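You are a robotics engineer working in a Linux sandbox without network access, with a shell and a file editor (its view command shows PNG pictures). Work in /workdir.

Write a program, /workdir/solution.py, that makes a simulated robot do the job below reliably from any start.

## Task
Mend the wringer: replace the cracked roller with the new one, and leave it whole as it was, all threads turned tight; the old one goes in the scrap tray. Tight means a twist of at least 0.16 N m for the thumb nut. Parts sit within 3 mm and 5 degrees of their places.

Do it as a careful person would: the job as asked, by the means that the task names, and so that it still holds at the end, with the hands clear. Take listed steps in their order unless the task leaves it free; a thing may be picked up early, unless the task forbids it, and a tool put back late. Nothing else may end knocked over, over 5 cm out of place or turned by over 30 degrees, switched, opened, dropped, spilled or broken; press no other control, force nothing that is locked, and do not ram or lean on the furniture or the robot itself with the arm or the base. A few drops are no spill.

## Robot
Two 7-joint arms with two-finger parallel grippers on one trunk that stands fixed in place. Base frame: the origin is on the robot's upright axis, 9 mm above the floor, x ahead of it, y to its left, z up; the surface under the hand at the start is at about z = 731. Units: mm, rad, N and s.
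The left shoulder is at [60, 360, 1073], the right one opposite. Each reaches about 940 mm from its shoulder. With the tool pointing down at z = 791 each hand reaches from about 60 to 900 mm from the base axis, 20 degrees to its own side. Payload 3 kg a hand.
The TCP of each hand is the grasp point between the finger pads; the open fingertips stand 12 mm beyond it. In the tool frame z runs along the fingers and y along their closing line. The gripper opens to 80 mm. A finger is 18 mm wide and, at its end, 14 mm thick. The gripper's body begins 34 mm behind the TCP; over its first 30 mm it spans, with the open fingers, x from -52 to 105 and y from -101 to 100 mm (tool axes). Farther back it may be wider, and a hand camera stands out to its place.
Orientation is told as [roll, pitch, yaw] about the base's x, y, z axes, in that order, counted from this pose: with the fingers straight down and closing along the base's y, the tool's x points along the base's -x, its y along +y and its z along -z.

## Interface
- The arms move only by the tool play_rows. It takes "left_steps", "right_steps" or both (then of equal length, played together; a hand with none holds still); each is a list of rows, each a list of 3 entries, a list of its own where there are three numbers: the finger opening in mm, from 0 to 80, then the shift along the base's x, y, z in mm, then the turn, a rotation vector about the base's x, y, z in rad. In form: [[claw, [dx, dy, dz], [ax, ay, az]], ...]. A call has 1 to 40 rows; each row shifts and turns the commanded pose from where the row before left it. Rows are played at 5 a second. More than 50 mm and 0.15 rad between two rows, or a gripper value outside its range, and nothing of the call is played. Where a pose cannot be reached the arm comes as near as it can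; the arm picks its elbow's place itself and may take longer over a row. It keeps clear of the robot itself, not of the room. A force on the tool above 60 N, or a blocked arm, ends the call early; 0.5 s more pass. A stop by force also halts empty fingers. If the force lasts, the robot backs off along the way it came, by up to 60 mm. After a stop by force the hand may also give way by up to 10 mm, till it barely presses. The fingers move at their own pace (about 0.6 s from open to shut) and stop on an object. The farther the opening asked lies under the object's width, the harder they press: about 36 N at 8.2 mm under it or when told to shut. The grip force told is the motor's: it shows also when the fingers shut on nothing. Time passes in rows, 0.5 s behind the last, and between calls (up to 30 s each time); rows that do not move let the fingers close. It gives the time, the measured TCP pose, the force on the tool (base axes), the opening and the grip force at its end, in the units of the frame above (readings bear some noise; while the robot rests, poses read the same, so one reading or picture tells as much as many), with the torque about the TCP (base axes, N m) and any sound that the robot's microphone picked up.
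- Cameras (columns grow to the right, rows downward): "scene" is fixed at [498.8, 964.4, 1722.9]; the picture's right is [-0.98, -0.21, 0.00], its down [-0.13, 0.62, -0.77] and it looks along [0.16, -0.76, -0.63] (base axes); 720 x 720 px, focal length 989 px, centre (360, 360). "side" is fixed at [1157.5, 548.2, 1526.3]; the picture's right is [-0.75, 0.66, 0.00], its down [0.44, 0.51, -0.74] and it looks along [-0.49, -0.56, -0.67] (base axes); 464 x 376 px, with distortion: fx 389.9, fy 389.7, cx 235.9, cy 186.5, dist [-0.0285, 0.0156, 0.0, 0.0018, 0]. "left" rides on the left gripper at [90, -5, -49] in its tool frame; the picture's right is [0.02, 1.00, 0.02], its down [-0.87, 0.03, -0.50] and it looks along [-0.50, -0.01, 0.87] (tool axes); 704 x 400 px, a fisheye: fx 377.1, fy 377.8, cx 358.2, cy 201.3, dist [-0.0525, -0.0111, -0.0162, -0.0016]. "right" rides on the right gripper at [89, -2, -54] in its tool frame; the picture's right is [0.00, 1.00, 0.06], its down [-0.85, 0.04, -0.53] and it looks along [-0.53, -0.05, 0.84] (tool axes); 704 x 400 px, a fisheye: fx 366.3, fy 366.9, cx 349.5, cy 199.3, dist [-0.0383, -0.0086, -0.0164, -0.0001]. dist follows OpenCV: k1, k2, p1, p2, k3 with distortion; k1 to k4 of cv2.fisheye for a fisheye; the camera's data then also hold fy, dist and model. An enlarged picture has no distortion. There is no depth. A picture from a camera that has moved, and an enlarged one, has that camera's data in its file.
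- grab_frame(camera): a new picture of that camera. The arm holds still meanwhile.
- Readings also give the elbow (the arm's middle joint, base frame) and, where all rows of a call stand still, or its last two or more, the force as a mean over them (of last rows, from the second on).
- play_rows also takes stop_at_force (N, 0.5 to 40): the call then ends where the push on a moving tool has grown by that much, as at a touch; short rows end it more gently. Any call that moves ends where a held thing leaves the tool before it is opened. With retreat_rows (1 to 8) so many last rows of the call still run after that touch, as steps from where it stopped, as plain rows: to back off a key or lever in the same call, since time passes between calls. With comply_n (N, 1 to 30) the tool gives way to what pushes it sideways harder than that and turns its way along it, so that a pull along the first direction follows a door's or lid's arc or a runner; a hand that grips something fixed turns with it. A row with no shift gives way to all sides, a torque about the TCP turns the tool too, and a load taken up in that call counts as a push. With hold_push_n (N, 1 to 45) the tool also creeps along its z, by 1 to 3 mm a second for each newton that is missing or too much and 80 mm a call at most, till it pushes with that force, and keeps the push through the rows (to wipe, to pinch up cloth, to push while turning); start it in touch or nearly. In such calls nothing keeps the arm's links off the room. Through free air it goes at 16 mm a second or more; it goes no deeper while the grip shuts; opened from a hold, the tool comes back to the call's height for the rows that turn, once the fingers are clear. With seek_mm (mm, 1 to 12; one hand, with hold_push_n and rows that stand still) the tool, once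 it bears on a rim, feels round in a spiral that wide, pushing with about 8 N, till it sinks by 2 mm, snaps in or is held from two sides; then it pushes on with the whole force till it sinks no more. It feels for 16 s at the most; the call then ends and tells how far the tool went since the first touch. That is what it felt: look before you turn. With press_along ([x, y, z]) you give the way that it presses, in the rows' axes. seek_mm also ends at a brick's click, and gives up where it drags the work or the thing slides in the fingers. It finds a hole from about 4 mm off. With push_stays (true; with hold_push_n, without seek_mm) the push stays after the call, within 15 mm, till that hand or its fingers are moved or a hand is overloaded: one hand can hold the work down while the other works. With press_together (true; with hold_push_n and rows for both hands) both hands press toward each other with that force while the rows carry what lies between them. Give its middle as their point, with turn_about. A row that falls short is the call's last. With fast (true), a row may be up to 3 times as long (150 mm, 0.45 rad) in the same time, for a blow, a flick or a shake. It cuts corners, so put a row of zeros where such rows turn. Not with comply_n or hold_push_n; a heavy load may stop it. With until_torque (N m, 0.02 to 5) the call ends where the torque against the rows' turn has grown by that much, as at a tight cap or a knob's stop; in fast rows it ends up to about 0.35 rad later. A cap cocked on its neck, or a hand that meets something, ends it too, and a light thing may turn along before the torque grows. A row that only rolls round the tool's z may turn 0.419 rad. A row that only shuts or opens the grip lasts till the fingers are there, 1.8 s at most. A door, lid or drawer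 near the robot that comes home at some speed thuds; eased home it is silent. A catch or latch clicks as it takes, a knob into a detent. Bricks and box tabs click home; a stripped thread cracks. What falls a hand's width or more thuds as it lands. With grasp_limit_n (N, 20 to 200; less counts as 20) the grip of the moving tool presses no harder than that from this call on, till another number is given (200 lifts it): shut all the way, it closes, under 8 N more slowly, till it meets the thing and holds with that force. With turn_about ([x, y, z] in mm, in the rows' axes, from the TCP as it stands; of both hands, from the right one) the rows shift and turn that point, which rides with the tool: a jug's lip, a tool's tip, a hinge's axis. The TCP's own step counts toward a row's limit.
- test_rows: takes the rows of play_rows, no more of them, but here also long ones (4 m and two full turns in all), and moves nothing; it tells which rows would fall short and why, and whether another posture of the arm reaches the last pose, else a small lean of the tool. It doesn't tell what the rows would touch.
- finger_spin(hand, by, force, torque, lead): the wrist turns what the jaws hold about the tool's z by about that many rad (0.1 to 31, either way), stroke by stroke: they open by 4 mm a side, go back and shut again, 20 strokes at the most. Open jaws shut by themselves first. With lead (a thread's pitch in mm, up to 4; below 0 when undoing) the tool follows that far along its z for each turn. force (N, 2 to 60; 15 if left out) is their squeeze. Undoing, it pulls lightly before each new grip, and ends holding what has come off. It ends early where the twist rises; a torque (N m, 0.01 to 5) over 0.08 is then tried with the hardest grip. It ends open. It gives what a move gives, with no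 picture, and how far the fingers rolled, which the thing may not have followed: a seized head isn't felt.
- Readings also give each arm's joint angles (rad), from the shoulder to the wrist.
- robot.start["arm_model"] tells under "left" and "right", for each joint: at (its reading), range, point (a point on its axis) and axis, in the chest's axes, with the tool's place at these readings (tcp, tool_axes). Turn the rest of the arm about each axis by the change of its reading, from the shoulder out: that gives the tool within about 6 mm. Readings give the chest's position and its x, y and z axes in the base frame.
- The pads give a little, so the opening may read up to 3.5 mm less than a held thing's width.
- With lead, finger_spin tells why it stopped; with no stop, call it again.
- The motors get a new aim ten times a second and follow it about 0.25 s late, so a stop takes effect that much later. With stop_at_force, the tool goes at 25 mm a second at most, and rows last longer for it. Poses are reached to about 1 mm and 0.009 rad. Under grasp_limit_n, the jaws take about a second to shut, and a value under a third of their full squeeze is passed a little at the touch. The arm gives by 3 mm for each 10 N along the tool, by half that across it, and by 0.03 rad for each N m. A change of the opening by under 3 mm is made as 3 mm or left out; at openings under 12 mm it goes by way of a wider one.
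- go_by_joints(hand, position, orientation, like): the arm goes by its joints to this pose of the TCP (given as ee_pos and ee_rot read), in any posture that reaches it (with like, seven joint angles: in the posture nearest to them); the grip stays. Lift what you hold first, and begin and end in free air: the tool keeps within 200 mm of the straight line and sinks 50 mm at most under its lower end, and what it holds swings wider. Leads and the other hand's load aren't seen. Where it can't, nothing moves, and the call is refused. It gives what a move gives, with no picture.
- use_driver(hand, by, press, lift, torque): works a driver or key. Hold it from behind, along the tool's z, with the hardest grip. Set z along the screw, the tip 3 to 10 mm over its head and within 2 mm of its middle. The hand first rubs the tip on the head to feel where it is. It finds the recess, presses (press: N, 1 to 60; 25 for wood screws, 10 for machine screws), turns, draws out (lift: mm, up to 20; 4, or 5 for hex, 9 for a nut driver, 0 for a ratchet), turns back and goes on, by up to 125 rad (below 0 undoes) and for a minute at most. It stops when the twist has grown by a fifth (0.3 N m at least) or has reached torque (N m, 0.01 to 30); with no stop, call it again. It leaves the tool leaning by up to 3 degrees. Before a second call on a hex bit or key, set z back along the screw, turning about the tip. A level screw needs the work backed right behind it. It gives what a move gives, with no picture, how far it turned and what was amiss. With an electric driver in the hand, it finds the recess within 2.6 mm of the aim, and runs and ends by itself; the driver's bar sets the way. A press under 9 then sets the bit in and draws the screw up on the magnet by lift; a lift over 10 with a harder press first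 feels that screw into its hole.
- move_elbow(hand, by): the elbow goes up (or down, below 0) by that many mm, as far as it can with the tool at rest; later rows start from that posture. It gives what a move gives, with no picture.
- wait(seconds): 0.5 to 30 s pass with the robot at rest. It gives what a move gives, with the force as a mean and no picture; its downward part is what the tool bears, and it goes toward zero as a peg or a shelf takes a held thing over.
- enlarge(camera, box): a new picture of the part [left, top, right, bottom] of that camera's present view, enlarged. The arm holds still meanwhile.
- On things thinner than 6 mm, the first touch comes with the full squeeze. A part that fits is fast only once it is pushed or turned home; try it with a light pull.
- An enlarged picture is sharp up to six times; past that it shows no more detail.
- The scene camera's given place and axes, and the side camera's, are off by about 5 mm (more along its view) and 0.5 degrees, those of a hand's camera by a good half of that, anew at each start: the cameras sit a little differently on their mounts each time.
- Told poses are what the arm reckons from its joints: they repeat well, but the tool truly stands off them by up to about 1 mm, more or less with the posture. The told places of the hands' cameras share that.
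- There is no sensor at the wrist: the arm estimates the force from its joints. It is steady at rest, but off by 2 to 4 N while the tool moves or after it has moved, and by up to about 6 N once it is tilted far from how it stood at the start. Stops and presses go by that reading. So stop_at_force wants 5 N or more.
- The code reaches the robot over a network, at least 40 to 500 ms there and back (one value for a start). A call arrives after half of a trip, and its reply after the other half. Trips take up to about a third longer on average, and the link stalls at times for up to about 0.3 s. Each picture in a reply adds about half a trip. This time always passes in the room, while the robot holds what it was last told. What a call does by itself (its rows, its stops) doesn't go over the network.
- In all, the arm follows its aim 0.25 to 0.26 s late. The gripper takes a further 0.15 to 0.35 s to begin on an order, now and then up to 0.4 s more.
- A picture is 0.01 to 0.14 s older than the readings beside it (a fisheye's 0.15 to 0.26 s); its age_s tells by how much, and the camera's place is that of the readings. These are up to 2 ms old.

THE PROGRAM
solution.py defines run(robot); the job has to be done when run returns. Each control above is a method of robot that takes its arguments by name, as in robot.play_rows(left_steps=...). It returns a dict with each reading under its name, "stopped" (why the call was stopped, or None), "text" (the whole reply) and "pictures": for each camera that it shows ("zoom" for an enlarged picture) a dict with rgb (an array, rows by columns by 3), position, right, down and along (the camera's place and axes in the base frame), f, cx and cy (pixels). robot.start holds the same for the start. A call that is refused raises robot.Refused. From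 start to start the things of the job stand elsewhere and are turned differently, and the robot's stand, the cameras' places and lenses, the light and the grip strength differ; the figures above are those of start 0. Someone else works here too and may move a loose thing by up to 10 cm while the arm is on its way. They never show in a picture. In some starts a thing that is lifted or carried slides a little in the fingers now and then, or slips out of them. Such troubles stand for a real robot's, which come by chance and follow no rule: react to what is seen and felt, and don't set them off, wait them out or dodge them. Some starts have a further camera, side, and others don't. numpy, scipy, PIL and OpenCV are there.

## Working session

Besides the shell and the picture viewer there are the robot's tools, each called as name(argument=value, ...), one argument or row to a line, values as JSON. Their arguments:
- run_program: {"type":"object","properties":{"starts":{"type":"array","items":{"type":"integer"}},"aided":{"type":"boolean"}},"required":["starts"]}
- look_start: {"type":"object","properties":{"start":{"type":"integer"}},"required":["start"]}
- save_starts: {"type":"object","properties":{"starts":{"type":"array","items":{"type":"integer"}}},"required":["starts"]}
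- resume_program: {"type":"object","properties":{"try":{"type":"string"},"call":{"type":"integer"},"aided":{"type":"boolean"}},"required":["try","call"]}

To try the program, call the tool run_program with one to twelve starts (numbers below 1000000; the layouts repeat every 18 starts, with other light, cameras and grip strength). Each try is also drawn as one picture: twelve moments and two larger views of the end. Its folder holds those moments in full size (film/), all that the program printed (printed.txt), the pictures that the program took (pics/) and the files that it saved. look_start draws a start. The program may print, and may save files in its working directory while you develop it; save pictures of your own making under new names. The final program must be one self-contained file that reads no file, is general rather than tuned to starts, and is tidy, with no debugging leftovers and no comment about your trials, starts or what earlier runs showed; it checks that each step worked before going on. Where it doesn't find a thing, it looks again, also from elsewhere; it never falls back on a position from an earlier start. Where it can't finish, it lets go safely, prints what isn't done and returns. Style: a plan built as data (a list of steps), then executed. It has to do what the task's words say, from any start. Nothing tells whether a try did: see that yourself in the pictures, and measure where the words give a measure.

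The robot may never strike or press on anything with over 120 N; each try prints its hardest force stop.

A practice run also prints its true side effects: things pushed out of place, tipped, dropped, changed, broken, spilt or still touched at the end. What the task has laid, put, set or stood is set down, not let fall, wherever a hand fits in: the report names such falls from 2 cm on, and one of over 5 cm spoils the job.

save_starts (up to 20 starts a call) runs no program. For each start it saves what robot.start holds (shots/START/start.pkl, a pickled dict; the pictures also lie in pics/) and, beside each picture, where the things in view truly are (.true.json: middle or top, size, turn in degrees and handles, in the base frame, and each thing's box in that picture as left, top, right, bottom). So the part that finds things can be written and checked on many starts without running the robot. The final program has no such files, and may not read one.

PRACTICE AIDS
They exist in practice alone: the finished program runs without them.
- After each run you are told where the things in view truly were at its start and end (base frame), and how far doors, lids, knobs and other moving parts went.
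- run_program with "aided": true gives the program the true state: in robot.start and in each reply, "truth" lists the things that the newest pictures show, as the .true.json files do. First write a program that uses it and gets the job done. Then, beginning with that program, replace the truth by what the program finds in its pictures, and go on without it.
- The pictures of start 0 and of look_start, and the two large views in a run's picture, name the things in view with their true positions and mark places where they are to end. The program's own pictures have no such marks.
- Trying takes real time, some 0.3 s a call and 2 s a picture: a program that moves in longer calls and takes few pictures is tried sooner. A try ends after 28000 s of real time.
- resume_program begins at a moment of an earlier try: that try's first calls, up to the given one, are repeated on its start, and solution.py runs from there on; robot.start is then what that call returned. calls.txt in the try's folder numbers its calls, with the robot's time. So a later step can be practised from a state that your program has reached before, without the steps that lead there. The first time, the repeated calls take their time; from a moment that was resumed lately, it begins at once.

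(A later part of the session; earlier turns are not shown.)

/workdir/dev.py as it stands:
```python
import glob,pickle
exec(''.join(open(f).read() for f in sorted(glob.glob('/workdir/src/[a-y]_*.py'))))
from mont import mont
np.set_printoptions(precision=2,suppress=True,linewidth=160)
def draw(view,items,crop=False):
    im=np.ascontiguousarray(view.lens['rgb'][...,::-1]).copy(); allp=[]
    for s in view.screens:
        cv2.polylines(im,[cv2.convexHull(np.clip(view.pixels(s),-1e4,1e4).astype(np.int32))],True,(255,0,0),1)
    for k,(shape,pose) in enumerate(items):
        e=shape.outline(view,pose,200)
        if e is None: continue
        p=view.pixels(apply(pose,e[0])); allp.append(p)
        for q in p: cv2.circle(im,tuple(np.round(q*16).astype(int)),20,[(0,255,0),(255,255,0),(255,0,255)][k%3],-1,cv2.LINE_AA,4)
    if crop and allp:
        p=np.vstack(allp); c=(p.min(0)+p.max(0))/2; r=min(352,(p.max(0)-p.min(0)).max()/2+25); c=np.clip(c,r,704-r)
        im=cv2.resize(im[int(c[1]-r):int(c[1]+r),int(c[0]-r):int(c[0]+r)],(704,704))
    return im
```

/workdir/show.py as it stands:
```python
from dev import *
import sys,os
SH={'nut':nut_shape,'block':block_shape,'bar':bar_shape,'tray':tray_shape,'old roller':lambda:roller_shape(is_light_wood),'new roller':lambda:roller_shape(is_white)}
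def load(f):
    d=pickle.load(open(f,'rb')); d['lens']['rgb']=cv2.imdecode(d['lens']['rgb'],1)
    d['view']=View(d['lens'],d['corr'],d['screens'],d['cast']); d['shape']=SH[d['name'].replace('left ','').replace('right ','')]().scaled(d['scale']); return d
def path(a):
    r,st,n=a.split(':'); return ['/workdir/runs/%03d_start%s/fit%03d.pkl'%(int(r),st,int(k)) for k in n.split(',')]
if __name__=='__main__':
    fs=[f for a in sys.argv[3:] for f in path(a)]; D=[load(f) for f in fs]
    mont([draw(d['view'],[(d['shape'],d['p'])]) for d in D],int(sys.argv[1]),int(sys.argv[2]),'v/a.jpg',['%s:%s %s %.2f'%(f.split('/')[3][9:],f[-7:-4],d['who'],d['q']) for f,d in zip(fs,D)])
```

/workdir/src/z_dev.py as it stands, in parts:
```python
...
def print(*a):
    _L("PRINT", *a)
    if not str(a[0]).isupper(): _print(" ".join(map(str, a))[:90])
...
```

```bash
cd /workdir && cat > lg.py <<'E'
import sys,re
run,st,a=sys.argv[1:4]; n=int(sys.argv[4]) if len(sys.argv)>4 else 60; skip=int(sys.argv[5]) if len(sys.argv)>5 else 0
L=open('/workdir/runs/%03d_start%s/dev.txt'%(int(run),st)).read().split('\n')
i=next(k for k,l in enumerate(L) if re.search(a,l))
for l in L[i+skip:i+skip+n]: print(re.sub(r'\s+',' ',l.replace(',','')).replace('[ ','[').replace(' ]',']')[:200])
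E
grep -ho " w [0-9.]* [0-9.]* .*" runs/011*/dev.txt | cut -d' ' -f5- | sed 's/[0-9.]\+/N/g' | sort | uniq -c | sort -rn | head; python lg.py 11 0 "STEP scrap" 18; python lg.py 11 1 "STEP install new" 10;  python lg.py 11 12 "STEP run down left" 24
```

```text
     28 stopped in row N (right hand): the force on the tool changed by as much as was asked; the commanded pose now l
     14 stopped in row N (right hand): the force on the tool changed by as much as was asked; the commanded pose now 
     12 stopped in row N (left hand): the force on the tool changed by as much as was asked; the commanded pose now li
     10 stopped in row N (left hand): the force on the tool changed by as much as was asked; the commanded pose now l
      1 stopped in row N (left hand): the held thing left the tool; the commanded pose is now the measured one
      1 right hand out of reach, approached as far as the arm can: row N (row N: the arm is stretched; short by N mm
      1 right hand out of reach, approached as far as the arm can: row N (row N: the arm is stretched; short by N m
      1 right hand out of reach, approached as far as the arm can: row N (row N: the arm is stretched; short by N 
STEP scrap old roller call 195 t 392.4
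 c196 t395.8 r 14 move [779.7 -140.0 892.3] [0.002 0.075 1.466] F [-0.6 -2.2 -0.2] Tz -0.15 w 57.4 0.1
 c197 t396.9 r 1 move [779.9 -140.4 880.0] [0.002 0.073 1.466] F [-0.1 -1.0 -2.2] Tz -0.12 w 57.4 0.1
 c198 t399.2 r 8 feel [779.7 -140.8 841.7] [0.002 0.073 1.466] F [-0.5 0.0 -1.2] Tz -0.12 w 57.4 0.1
 c199 t401.1 r 2 jaws [779.6 -140.8 841.6] [0.002 0.073 1.466] F [-0.8 0.0 -1.3] Tz -0.1 w 36.3 36.4
FIT 22 check_grip old roller q=0.81 d=[0. 0.76 -1.34] [-0. 0.09 0.01] at [779.49 -140.52 837.66] err [-0.51 0.48 -1.34] tilt 10 yaw -96.0/84 0.2s
 c201 t404.6 r 12 feel [779.4 -141.0 897.1] [0.002 0.073 1.466] F [0.3 -0.5 -3.5] Tz -0.1 w 36.3 36.3
 c202 t408.0 r 14 move [600.4 -423.2 820.5] [-0.005 0.067 1.291] F [-0.1 -2.1 -2.6] Tz -0.23 w 36.3 36.7
FIT 23 check_grip old roller q=0.88 d=[0. -1.3 10.66] [-0.02 0.44 -0.11] at [601.61 -423.31 826.32] err [1.61 -0.31 9.32] tilt 11 yaw -106.0/74 0.2s
 c205 t410.8 r 3 move [600.5 -423.3 786.8] [-0.004 0.058 1.293] F [-0.5 -0.7 -3.6] Tz -0.05 w 36.3 36.0
 c206 t413.6 r 16 feel [601.7 -423.2 755.8] [0.004 0.068 1.293] F [-1.6 -0.9 -0.6] Tz -0.09 w 36.3 35.5 stopped in row 11 (right hand): the force on the tool changed by as much as was asked; the comma
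PRINT scrap old roller: the roller did not come down on the tray's floor
 c208 t417.6 r 11 feel [600.9 -423.6 805.1] [0.003 0.065 1.292] F [-0.4 0.5 -2.9] Tz -0.3 w 36.3 36.2
 c209 t421.1 r 14 move [704.1 -585.0 777.4] [0.0 0.059 1.681] F [-0.7 -1.2 -3.0] Tz -0.13 w 35.8 35.3
FIT 24 check_grip old roller q=0.76 d=[0. 0.16 -10.91] [0. -0.16 0.01] at [703.91 -584.87 773.7] err [-0.09 0.13 -1.3] tilt 14 yaw -84.0/96 0.2s
 c212 t423.7 r 2 move [703.9 -585.2 766.0] [0.0 0.059 1.681] F [-1.2 -1.4 -2.7] Tz 0.01 w 35.8 35.5
 c213 t426.3 r 9 feel [705.2 -585.2 752.5] [-0.002 0.068 1.681] F [-2.0 -1.1 0.4] Tz -0.1 w 35.8 34.9 stopped in row 9 (right hand): the force on the tool changed by as much as was asked; the commande
 c215 t428.9 r 2 jaws [705.1 -585.2 752.5] [0.0 0.07 1.681] F [-1.6 -1.0 -1.0] Tz -0.15 w 51.9 0.1
STEP install new roller call 218 t 421.3
 c219 t426.2 r 15 move [630.0 107.3 814.1] [-0.391 0.073 1.0] F [1.1 0.3 -0.7] Tz -0.05 w 70.1 0.1
FIT 31 fit_lying new roller q=0.47 d=[-0.4 2.35 0.97] [-0. 0.07 -0.18] at [650.67 145.64 761.6] err [0.67 0.64 -2.4] tilt 15 yaw -121.0/59 0.3s
FIT 32 fit_lying new roller q=0.40 d=[8.59 0.6 -1.83] [0.01 1.81 0.54] at [655.24 152.93 759.72] err [5.24 7.93 -4.28] tilt 15 yaw -121.0/59 1.1s
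 c222 t429.8 r 2 move [654.3 153.4 802.6] [-0.391 0.106 0.997] F [-1.2 -0.2 0.4] Tz -0.05 w 60.0 0.1
 c223 t431.7 r 8 feel [654.4 153.7 782.5] [-0.391 0.107 0.999] F [-0.2 -0.9 0.4] Tz -0.25 w 60.0 0.0 stopped in row 6 (right hand): the force on the tool changed by as much as was asked; the commanded
PRINT install new roller: the fingers met something over the new roller
 c225 t434.1 r 2 jaws [655.4 152.8 785.3] [-0.389 0.103 0.997] F [1.5 0.1 3.2] Tz -0.34 w 73.8 0.1
 c226 t436.5 r 9 feel [654.0 152.1 822.2] [-0.393 0.105 0.998] F [1.2 -0.8 -0.6] Tz -0.17 w 73.9 0.2
 c227 t441.6 r 36 move [657.6 164.8 983.1] [0.051 0.073 2.822] F [0.7 -0.4 -0.3] Tz -0.16 w 70.1 0.1 right hand out of reach approached as far as the arm can: row 21 (row 21: the arm is stretched; sho
STEP run down left nut call 381 t 773.0
 c382 t777.6 r 15 move [399.9 -469.3 1081.5] [0.0 0.0 0.002] F [-0.3 0.0 0.5] Tz 0.11 w 41.8 0.0
 c384 t779.8 r 1 move [399.9 -470.2 1083.5] [0.0 0.0 0.002] F [0.4 1.3 -0.3] Tz 0.09 w 41.8 0.1
 c385 t784.0 l 15 move [645.8 164.7 802.2] [0.005 -0.007 -0.321] F [0.5 0.6 -0.9] Tz 0.0 w 69.9 0.0
FIT 65 fit_lying left nut q=0.77 d=[0.31 0.15 0.] [0. -0. 0.] at [645.67 165.26 744.99] err [0.67 0.26 -0.91] tilt 0 yaw 82.0/-19 0.1s
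 c388 t787.1 l 1 move [646.1 163.7 771.9] [0.005 -0.007 -0.321] F [-0.3 0.7 -1.4] Tz 0.07 w 47.9 0.1
 c390 t789.3 l 1 move [645.4 165.5 771.8] [-0.005 0.0 -0.321] F [0.0 0.9 -1.9] Tz 0.03 w 47.9 0.0
 c391 t790.9 l 4 feel [645.5 166.3 752.2] [-0.005 0.0 -0.321] F [0.2 0.0 -1.0] Tz 0.05 w 47.9 0.0
 c392 t792.4 l 2 jaws [645.7 166.0 752.0] [-0.005 0.0 -0.328] F [0.5 -0.3 -1.1] Tz 0.06 w 26.9 40.4
FIT 66 check_grip left nut q=0.83 d=[-1.08 0.6 0.39] [0. -0.01 -0.] at [644.83 166.17 745.38] err [-0.17 0.17 -0.52] tilt 0 yaw 83.0/-19 0.3s
 c394 t795.1 l 5 feel [645.7 166.0 772.0] [-0.005 0.0 -0.328] F [1.0 0.1 -1.5] Tz -0.08 w 0.0 31.1 stopped in row 5 (left hand): the held thing left the tool; the commanded pose is now the measured on
PRINT run down left nut: it slipped out of the fingers
 c396 t797.9 l 2 jaws [645.7 166.1 771.9] [-0.005 0.0 -0.328] F [1.0 0.1 -1.5] Tz -0.08 w 14.1 0.0
 c397 t800.5 l 9 feel [645.3 166.1 811.4] [-0.005 0.0 -0.328] F [0.6 -0.4 -1.5] Tz -0.19 w 14.1 0.1
 c398 t803.1 l 9 move [645.1 166.5 821.5] [-0.007 0.002 -0.328] F [-0.5 0.1 -0.7] Tz 0.03 w 69.7 0.0
FIT 67 fit_lying left nut q=0.14 d=[-14.44 -1.92 -0.03] [-0. 0. -0.] at [630.47 169.18 765.28] err [-13.54 8.17 19.38] tilt 0 yaw 87.0/-19 0.1s
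 c401 t807.2 l 8 move [539.6 181.9 1007.1] [0.002 -0.002 -0.319] F [0.4 0.6 -0.9] Tz 0.0 w 79.8 0.1
FIT 68 fit_lying left nut q=0.58 d=[0.06 2.75 0.] [0. 0. 0.] at [645.06 162.75 745.58] err [1.06 1.75 -0.32] tilt 0 yaw 87.0/0 0.1s
 c405 t812.2 l 8 move [645.8 162.6 802.2] [0.002 -0.002 -0.002] F [0.1 0.3 -1.3] Tz -0.01 w 69.7 0.1
FIT 69 fit_lying left nut q=0.73 d=[-0.24 -0.94 0.] [0. 0. 0.] at [644.83 161.81 745.58] err [0.83 0.81 -0.32] tilt 0 yaw 87.0/0 0.1s
 c408 t815.4 l 1 move [644.7 162.1 771.8] [0.002 -0.002 -0.002] F [-1.0 0.0 -0.6] Tz 0.12 w 48.7 0.3
 c409 t817.0 l 4 feel [645.0 161.4 751.9] [0.002 0.0 -0.002] F [-1.1 0.1 -0.6] Tz 0.15 w 48.7 0.1
 c410 t819.1 l 2 jaws [644.9 161.5 752.0] [0.002 -0.002 -0.002] F [-1.2 0.2 -0.6] Tz 0.12 w 27.3 40.0
FIT 70 check_grip left nut q=0.80 d=[-0.3 0.07 -0.21] [-0. -0.06 0.] at [644.52 161.88 745.38] err [0.53 -0.12 -0.52] tilt 0 yaw 87.0/0 0.3s
```

```bash
cd /workdir && grep -h "^FIT" runs/011_start2/dev.txt | tail -n +12 | sed 's/ at \[[^]]*\]//; s/  */ /g; s/\[ /[/g; s/ tilt.*//; s/check_grip/cg/; s/fit_lying/fl/' | cut -c5-120
```

```text
12 cg left nut q=0.75 d=[2.72 -0.05 -2.72] [0. -0.67 -0. ] err [1.76 1.79 -0.11]
13 cg left nut q=0.85 d=[-0.19 0.07 -0.14] [-0. -0.31 0. ] err [2.05 -0.68 -0.58]
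14 cg right nut q=0.84 d=[-0.19 0.14 -2.61] [-0. -1.07 0. ] err [-0.02 0.25 -0.34]
15 cg right nut q=0.87 d=[0.07 0.02 -0.26] [0. 0.45 0. ] err [-0.03 -0.08 -0.49]
16 cg bar q=0.89 d=[0. -0.55 -1.87] [0.04 0.16 -0.08] err [0.54 -0.08 -1.57]
17 cg bar q=0.86 d=[0. -0.02 0.15] [0.05 -0.12 -0.21] err [0.03 -0.07 -1.52]
18 cg right block q=0.21 d=[-0.96 0.54 -0.04] [0. -1.14 0. ] err [0.13 -0.14 0.01]
19 cg right block q=0.58 d=[5.72 -0.88 -2.11] [-0. 12.51 -0. ] err [-0.15 2.61 -1.31]
20 cg left block q=0.24 d=[3.55 0.36 12.25] [-0. 9.7 -0. ] err [0.65 -0.69 12.51]
21 cg left block q=0.65 d=[1.85 -0.02 -1.23] [-0. -0.56 -0. ] err [-0.29 -1.19 -1. ]
22 cg old roller q=0.92 d=[0. 0.28 -1.86] [0.04 0.15 -0.11] err [-0.29 -0.06 -1.68]
23 cg old roller q=0.94 d=[0. 2.78 7.43] [-0. 1.83 0.34] err [-3. -1.32 5.16]
24 cg old roller q=0.92 d=[0. 0.03 -6.69] [-0. 1.04 -0.13] err [-0.3 -2.45 -1.33]
25 fl tray q=0.91 d=[2.88 3.64 0. ] [0. 0. 1.33] 0.2s
26 fl old roller q=0.60 d=[4.05 1.8 -0. ] [0. -0. -0.18] err [0.17 0.96 -2.02]
27 fl old roller q=0.63 d=[0.25 -0.04 -0.78] [0. -0.06 0. ] err [0.24 1.2 -2.81]
28 cg old roller q=0.92 d=[-0. 1.23 1.16] [-0.01 -0.21 -0.03] err [0.03 1.39 -1.64]
29 cg old roller q=0.94 d=[0. 2.56 6.45] [0. 0.26 0.05] err [-2.21 1.98 4.91]
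30 fl tray q=0.91 d=[-1.89 2.4 0. ] [0. 0. 1.36] 0.3s
31 fl new roller q=0.51 d=[-0. 0.42 -0. ] [0.01 -0. -0.61] err [0.76 -0.29 0.74]
32 fl new roller q=0.50 d=[0.4 -0.1 -1.6] [-0. -0.84 0.08] err [0.86 -0.66 -0.86]
33 cg new roller q=0.77 d=[-0. -0.61 -0.17] [0. -0.36 0.04] err [0.34 -0.97 -0.03]
34 cg new roller q=0.56 d=[0. -0.15 -1.45] [-0.04 3.41 0.1 ] err [0.81 -0.49 -0.61]
35 cg new roller q=0.48 d=[0. 0.06 0.05] [0. -0.1 0.25] err [0.97 -0.64 -0.06]
36 fl left block q=0.82 d=[-0.53 0.92 0. ] [0. -0. 0.53] err [0.68 -1.28 -0.61]
37 cg left block q=0.61 d=[2.58 -0. 0.65] [-0. 9.02 -0. ] err [0.67 -1.54 0.23]
38 cg left block q=0.64 d=[-3.38 0.13 -0.01] [-0. -9.21 0. ] err [0.04 0.02 -0.08]
39 cg left block q=0.74 d=[0.25 0.13 -1.65] [-0. -2.16 -0. ] err [-0.03 -0.93 -0.88]
40 fl left block q=0.87 d=[-0.64 -1.12 0. ] [-0. 0. 0.83] err [0.57 -1.34 -0.77]
41 cg left block q=0.61 d=[0.77 -0.61 0.03] [0. 0.66 -0. ] err [-0.04 -0.93 -0.75]
42 cg left block q=0.47 d=[-1.2 0.34 0.36] [0. -0.56 0. ] err [0.71 -0.79 -0.58]
43 cg left block q=0.30 d=[-1.52 0.24 2.04] [-0. -1.38 0. ] err [0.06 0.38 1.07]
44 fl right block q=0.59 d=[2.08 -1.66 -0.01] [-0. -0. -1.95] err [0.09 -0.16 0.7 ]
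45 cg right block q=0.77 d=[1.57 -0.24 -2.14] [-0. -0.03 0. ] err [0.42 1.41 -1.43]
46 cg right block q=0.51 d=[0.01 -0.03 -0.56] [0. 0.13 0. ] err [0.34 1.52 -1.7 ]
47 cg right block q=0.30 d=[-2.5 0.37 2.56] [-0. -1.01 -0. ] err [-0.09 -0.78 0.06]
48 fl bar q=0.67 d=[0.93 1.04 0. ] [0. -0. -0.16] err [-0.08 1.25 -1.72]
49 cg bar q=0.84 d=[0. -0.64 0.48] [0.03 -0.19 -0.03] err [-0.44 1.36 -1.24]
50 cg bar q=0.89 d=[0. -0.16 -0.47] [-0.02 0.3 -0.05] err [-0.46 0.82 -1.41]
51 cg bar q=0.89 d=[0. 0.06 0.05] [0. -0.07 -0.15] err [0.19 1.03 -1.77]
52 fl right nut q=0.77 d=[0.53 -0.35 0. ] [-0. 0. 0.] err [0.2 0.77 -0.7 ]
53 cg right nut q=0.82 d=[-1.04 -0.67 0.5 ] [-0. -0.52 -0. ] err [-0.17 -0.28 -0.19]
54 cg right nut q=0.86 d=[0.56 -0.11 -0.1 ] [-0. -0.51 0. ] err [-0.09 -0.02 -0.89]
55 cg right nut q=0.86 d=[0.33 0.19 -0.07] [-0. -0.8 0. ] err [0.03 -0.42 -0.06]
56 fl left nut q=0.81 d=[0.15 -1.04 0. ] [-0. 0. -0.] err [1.71 -1.02 -0.38]
57 cg left nut q=0.82 d=[0.05 -0.07 0.16] [0. -0.59 0. ] err [1.7 -1.11 -0.23]
58 cg left nut q=0.74 d=[0.97 -0.06 0.03] [-0. 0.01 -0. ] err [2.74 2.3 -0.09]
59 cg left nut q=0.74 d=[-0.66 -0.14 -0.46] [0. -0.24 -0. ] err [1.83 2.1 -1.05]
60 cg left nut q=0.75 d=[0.06 -0.39 0.21] [0. -0.02 -0. ] err [1.64 1.24 -0.55]
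61 cg left nut q=0.75 d=[-0.29 -0.21 0.15] [0. -0.33 0. ] err [1.37 1.06 0.2 ]
```

```bash
cd /workdir && python show.py 5 380 11:2:18,19,20,21,37,43,45,47,23,34,35,50 11:0:23 11:1:31,32
```

```text
(no output)
```

View /workdir/v/a.jpg

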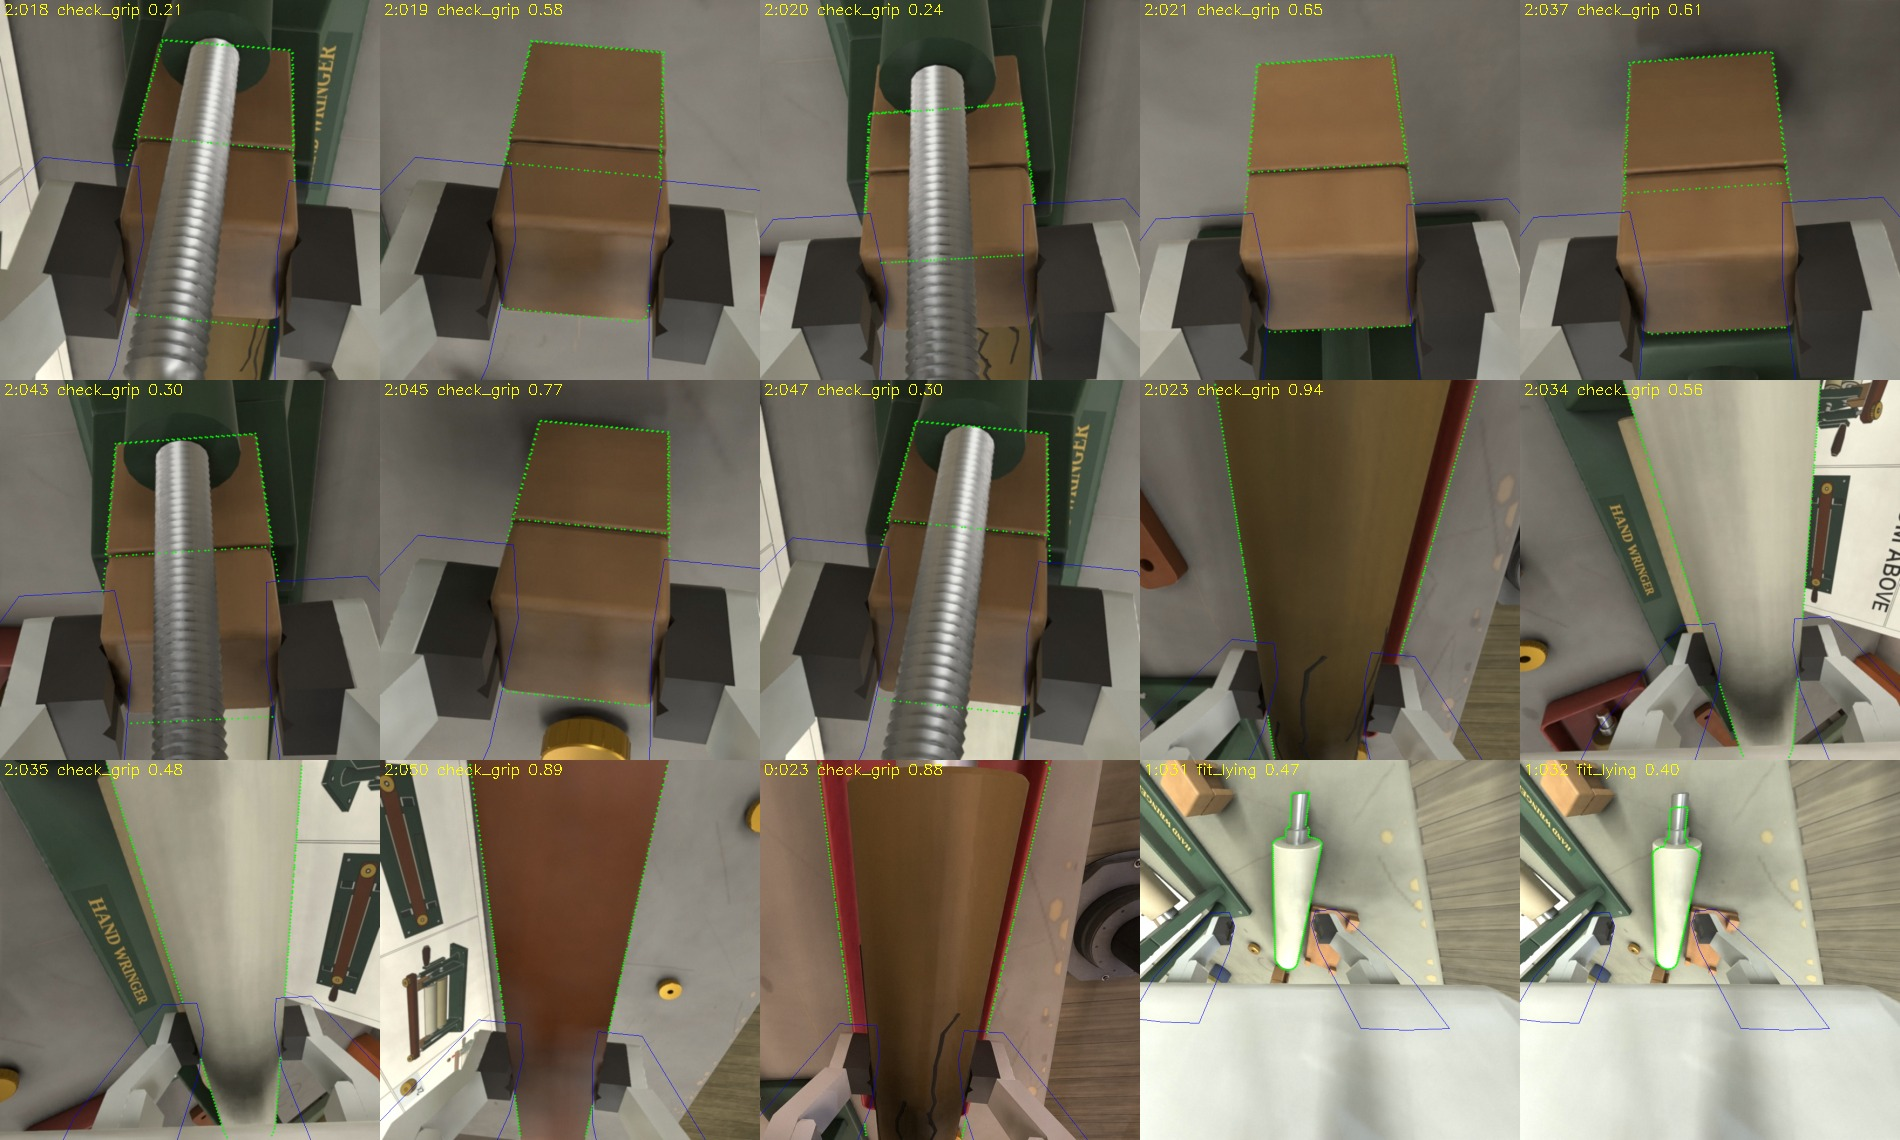

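```bash
cd /workdir && for s in 0 1 2 12; do echo $s; grep -h "check_grip.* nut" runs/011_start$s/dev.txt | head -4 | sed -n '1p;3p' | cut -c1-140; done; python lg.py 11 2 "STEP remove left nut" 12 3 | cut -c1-120; python lg.py 11 12 "STEP remove right nut" 32 3 | grep "w 2[67]" | cut -c1-120; python - <<'E'
import json,glob
for f in sorted(glob.glob('/workdir/runs/011_start1/pics/*.json'))[-8:]:
    d=json.load(open(f)); print(f[-22:],d.get('f'),end='; ')
E
grep enlarge runs/011_start1/calls.txt | tail -4 | cut -c1-150
```

```text
0
FIT 12 check_grip left nut q=0.71 d=[ 2.18 -0.   -1.1 ] [-0.   -0.44 -0.  ] at [796.5    1.99 922.93] err [ 1.51  0.99 -0.94] tilt 0 yaw 142
FIT 14 check_grip right nut q=0.84 d=[ 0.68 -0.07 -1.02] [ 0.   -0.62  0.  ] at [ 765.26 -281.91  923.27] err [ 0.24  0.1  -0.6 ] tilt 0 yaw
1
FIT 12 check_grip left nut q=0.72 d=[-0.46  0.11 -1.64] [-0.   -0.24  0.  ] at [777.76 102.88 946.51] err [-0.23 -0.12 -0.47] tilt 0 yaw 156
FIT 14 check_grip right nut q=0.72 d=[ 1.01  0.48 -3.86] [ 0.   -0.51 -0.  ] at [ 773.92 -197.25  943.59] err [-1.09 -0.25 -2.39] tilt 0 yaw
2
FIT 12 check_grip left nut q=0.75 d=[ 2.72 -0.05 -2.72] [ 0.   -0.67 -0.  ] at [789.75  57.78 921.74] err [ 1.76  1.79 -0.11] tilt 0 yaw 40.
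FIT 14 check_grip right nut q=0.84 d=[-0.19  0.14 -2.61] [-0.   -1.07  0.  ] at [ 782.01 -225.76  920.52] err [-0.02  0.25 -0.34] tilt 0 yaw
12
FIT 12 check_grip left nut q=0.74 d=[ 1.43  0.25 -1.52] [-0.   -0.47  0.  ] at [773.8  161.43 930.5 ] err [-0.2   1.43 -1.4 ] tilt 0 yaw 160
FIT 14 check_grip right nut q=0.75 d=[ 0.62 -0.26 -1.94] [ 0.   -0.71 -0.  ] at [ 804.38 -126.73  930.68] err [-0.64  0.28 -2.22] tilt 0 yaw
 c51 t107.3 l 8 swing [789.2 56.9 918.7] [0.002 -0.35 0.658] F [3.8 0.0 1.9] Tz 0.24 w 26.4 41.2
 c52 t110.2 l 8 swing [788.7 56.1 919.5] [0.0 -0.342 -1.442] F [-1.8 -1.1 -0.8] Tz 0.13 w 38.4 0.0
 c53 t113.0 l 8 swing [788.4 56.4 919.8] [-0.004 -0.347 0.661] F [1.3 1.3 1.4] Tz -0.08 w 26.4 40.8
 c54 t115.8 l 8 swing [788.6 55.4 920.3] [0.002 -0.342 -1.447] F [0.4 -1.4 -0.6] Tz 0.08 w 38.4 0.2
 c56 t118.1 l 1 move [787.3 56.1 918.3] [0.002 -0.351 -1.45] F [1.0 -1.0 -1.1] Tz 0.09 w 38.4 0.0
 c57 t120.9 l 8 swing [787.9 56.2 918.7] [0.0 -0.352 0.653] F [5.7 0.0 0.1] Tz -0.03 w 26.6 41.3
 c58 t123.9 l 8 swing [787.3 56.0 919.2] [-0.004 -0.351 -1.452] F [-0.4 -0.5 0.9] Tz 0.0 w 38.6 0.1
 c59 t126.8 l 8 swing [787.8 56.0 919.4] [-0.005 -0.353 0.654] F [1.7 -2.1 -0.2] Tz 0.02 w 26.6 40.9
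 c60 t129.8 l 8 swing [788.1 55.8 920.6] [0.004 -0.352 -1.454] F [0.8 -0.7 1.4] Tz -0.04 w 38.6 0.2
 c61 t132.8 l 8 swing [788.4 56.3 920.7] [-0.002 -0.356 0.651] F [3.6 -1.5 -1.7] Tz 0.25 w 26.6 40.6
 c62 t135.5 l 8 swing [786.8 56.5 920.9] [-0.002 -0.351 -1.457] F [-2.1 -1.9 1.0] Tz 0.05 w 38.6 0.1
 c63 t138.3 l 8 swing [787.8 55.8 921.4] [-0.003 -0.352 0.656] F [0.1 0.1 0.6] Tz 0.06 w 26.6 41.2
 c93 t212.5 r 11 swing [804.6 -126.6 929.1] [0.002 -0.002 -3.089] F [-4.0 0.1 2.2] Tz 0.13 w 27.3 39.4
 c95 t219.4 r 11 swing [804.0 -126.6 929.7] [0.0 0.0 -3.091] F [-4.0 1.3 1.2] Tz -0.05 w 27.3 39.7
 c97 t226.8 r 11 swing [804.2 -126.6 931.1] [-0.002 -0.004 -3.093] F [-3.6 1.3 0.2] Tz 0.04 w 27.3 39.9
 c99 t233.3 r 11 swing [803.7 -126.6 931.6] [-0.002 -0.002 -3.087] F [-6.9 -0.4 0.1] Tz 0.03 w 27.3 39.8
 c101 t240.6 r 11 swing [804.0 -126.5 933.0] [0.0 0.0 -3.089] F [-1.7 1.2 -0.6] Tz 0.12 w 27.3 40.4
 c103 t247.9 r 11 swing [804.5 -126.7 934.2] [0.0 -0.002 -3.091] F [-2.2 1.3 -0.5] Tz 0.07 w 27.3 40.0
 c105 t255.0 r 11 swing [804.3 -126.6 934.8] [-0.005 -0.002 -3.086] F [-2.8 2.1 1.5] Tz 0.18 w 27.1 40.2
 c109 t264.1 r 11 swing [804.8 -126.6 933.9] [-0.005 -0.004 -3.102] F [0.2 0.7 -0.4] Tz 0.08 w 27.1 40.0
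 c111 t271.0 r 11 swing [804.7 -126.5 935.1] [0.0 -0.002 -3.098] F [0.1 0.6 0.9] Tz 0.07 w 27.1 39.9
 c113 t277.7 r 11 swing [805.0 -126.6 935.5] [-0.003 0.002 -3.103] F [0.5 -0.1 0.6] Tz 0.11 w 27.1 40.4
 c114 t278.9 r 2 unscrew [805.0 -126.9 939.4] [-0.004 0.002 -3.1] F [-0.4 0.4 -1.7] Tz 0.12 w 27.1 40.1
 c117 t282.8 r 6 feel [804.9 -126.7 966.5] [-0.004 0.0 -3.1] F [-0.3 0.2 -0.6] Tz 0.02 w 27.1 39.9
 c118 t288.7 r 25 move [654.6 -54.5 789.8] [-0.001 0.016 0.481] F [-0.5 -0.9 -0.1] Tz 0.09 w 27.1 40.1
 c121 t291.8 r 2 move [654.2 -54.8 765.7] [-0.002 0.016 0.473] F [-0.5 0.1 0.1] Tz 0.18 w 27.1 39.8
 c122 t294.4 r 9 feel [655.2 -54.7 753.3] [-0.002 0.012 0.473] F [0.0 -0.6 1.9] Tz 0.19 w 27.1 40.5 stopped in row 9 (ri
rt1/pics/233_zoom.json 519.9; rt1/pics/237_zoom.json 448.3; rt1/pics/241_zoom.json 448.3; rt1/pics/245_zoom.json 447.4; t1/pics/256_right.json 351.8; rt1/pics/257_zoom.json 519.1; rt1/pics/260_zoom.json 222.1; rt1/pics/277_zoom.json 363.7; 207 406.1 s enlarge
218 421.7 s enlarge
221 427.4 s enlarge
237 456.4 s enlarge
```

```bash
cd /workdir && wc -l src/*.py && cat build.py && cat src/a_geometry.py
```

```text
  115 src/a_geometry.py
  268 src/b_vision.py
   79 src/c_parts.py
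  173 src/d_arm.py
  120 src/e_things.py
  505 src/f_job.py
   55 src/z_dev.py
 1315 total
import glob,sys
src=''.join(open(f).read() for f in sorted(glob.glob('/workdir/src/[a-y]_*.py')))
if len(sys.argv)>1 and sys.argv[1]=='dev':
    src+=open('/workdir/src/z_dev.py').read()+'_STOP = %r\n'%(sys.argv[2] if len(sys.argv)>2 else None)
    if len(sys.argv)>3: src+=open(sys.argv[3]).read()
open('/workdir/solution.py','w').write(src); compile(src,'solution.py','exec'); print(len(src.split('\n')),'lines')
"""Mend the hand wringer: swap its cracked roller for the new one.

Every part is found by fitting its outline to pictures of the hand cameras, on the
bench before it is gripped and again in the fingers before it is fitted.
Lengths are in mm, angles in rad; poses are 4 x 4 matrices in the base frame.
"""
import itertools

import cv2
import numpy as np
from scipy.optimize import least_squares
from scipy.spatial.transform import Rotation

HANDS = ("left", "right")
X, Y, UP = np.eye(3)


class Trouble(Exception):
    """A step cannot be finished."""


class Lost(Trouble):
    """The part is no longer in the fingers."""


# ---------------------------------------------------------------- poses

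def shift(x=0.0, y=0.0, z=0.0):
    pose = np.eye(4)
    pose[:3, 3] = x, y, z
    return pose


def turn(x=0.0, y=0.0, z=0.0):
    pose = np.eye(4)
    pose[:3, :3] = Rotation.from_rotvec([x, y, z]).as_matrix()
    return pose


def from_angles(values):
    """The pose for x, y, z, roll, pitch and yaw."""
    return shift(*values[:3]) @ turn(z=values[5]) @ turn(y=values[4]) @ turn(x=values[3])


def inv(pose):
    return np.linalg.inv(pose)


def apply(pose, points):
    return np.asarray(points, float) @ pose[:3, :3].T + pose[:3, 3]


def place(pose):
    return pose[:3, 3].copy()


def heading(pose):
    return float(np.arctan2(pose[1, 0], pose[0, 0]))


def raised(pose, by):
    return shift(z=by) @ pose


def at_height(pose, z):
    return raised(pose, z - pose[2, 3])


def nudged(pose, step):
    """The pose shifted by step[:3] and turned about its own origin by step[3:], in base axes."""
    out = turn(*step[3:]) @ pose
    out[:3, 3] = pose[:3, 3] + step[:3]
    return out


def gap(start, end):
    """The step that nudges start into end."""
    spin = Rotation.from_matrix(end[:3, :3] @ start[:3, :3].T).as_rotvec()
    return np.r_[end[:3, 3] - start[:3, 3], spin]


def wrap(angle):
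    return (angle + np.pi) % (2 * np.pi) - np.pi


def norm(vectors):
    return np.linalg.norm(vectors, axis=-1)


def ring(radius, z, count=48):
    angles = np.arange(count) * 2 * np.pi / count
    return np.c_[radius * np.cos(angles), radius * np.sin(angles), np.full(count, float(z))]


def drum(radius, low, high, bevel):
    """Corners of a cylinder about z with bevelled rims."""
    return np.vstack([ring(radius - bevel, low), ring(radius, low + bevel),
                      ring(radius, high - bevel), ring(radius - bevel, high)])


def box(xs, ys, zs):
    return np.array(list(itertools.product(xs, ys, zs)), float)


def cloud(low, high, pitch=12.0):
    """Points that fill the box between two corners."""
    return box(*[np.linspace(a, b, int((b - a) / pitch) + 2) for a, b in zip(low, high)])


def slab(length, width, low, high, corner, bevel):
    """Corners of a box with rounded upright edges and bevelled rims."""
    points = apply(turn(z=np.pi / 48), drum(corner, low, high, bevel))
    points[:, :2] += np.sign(points[:, :2]) * [length / 2 - corner, width / 2 - corner]
    return points
```

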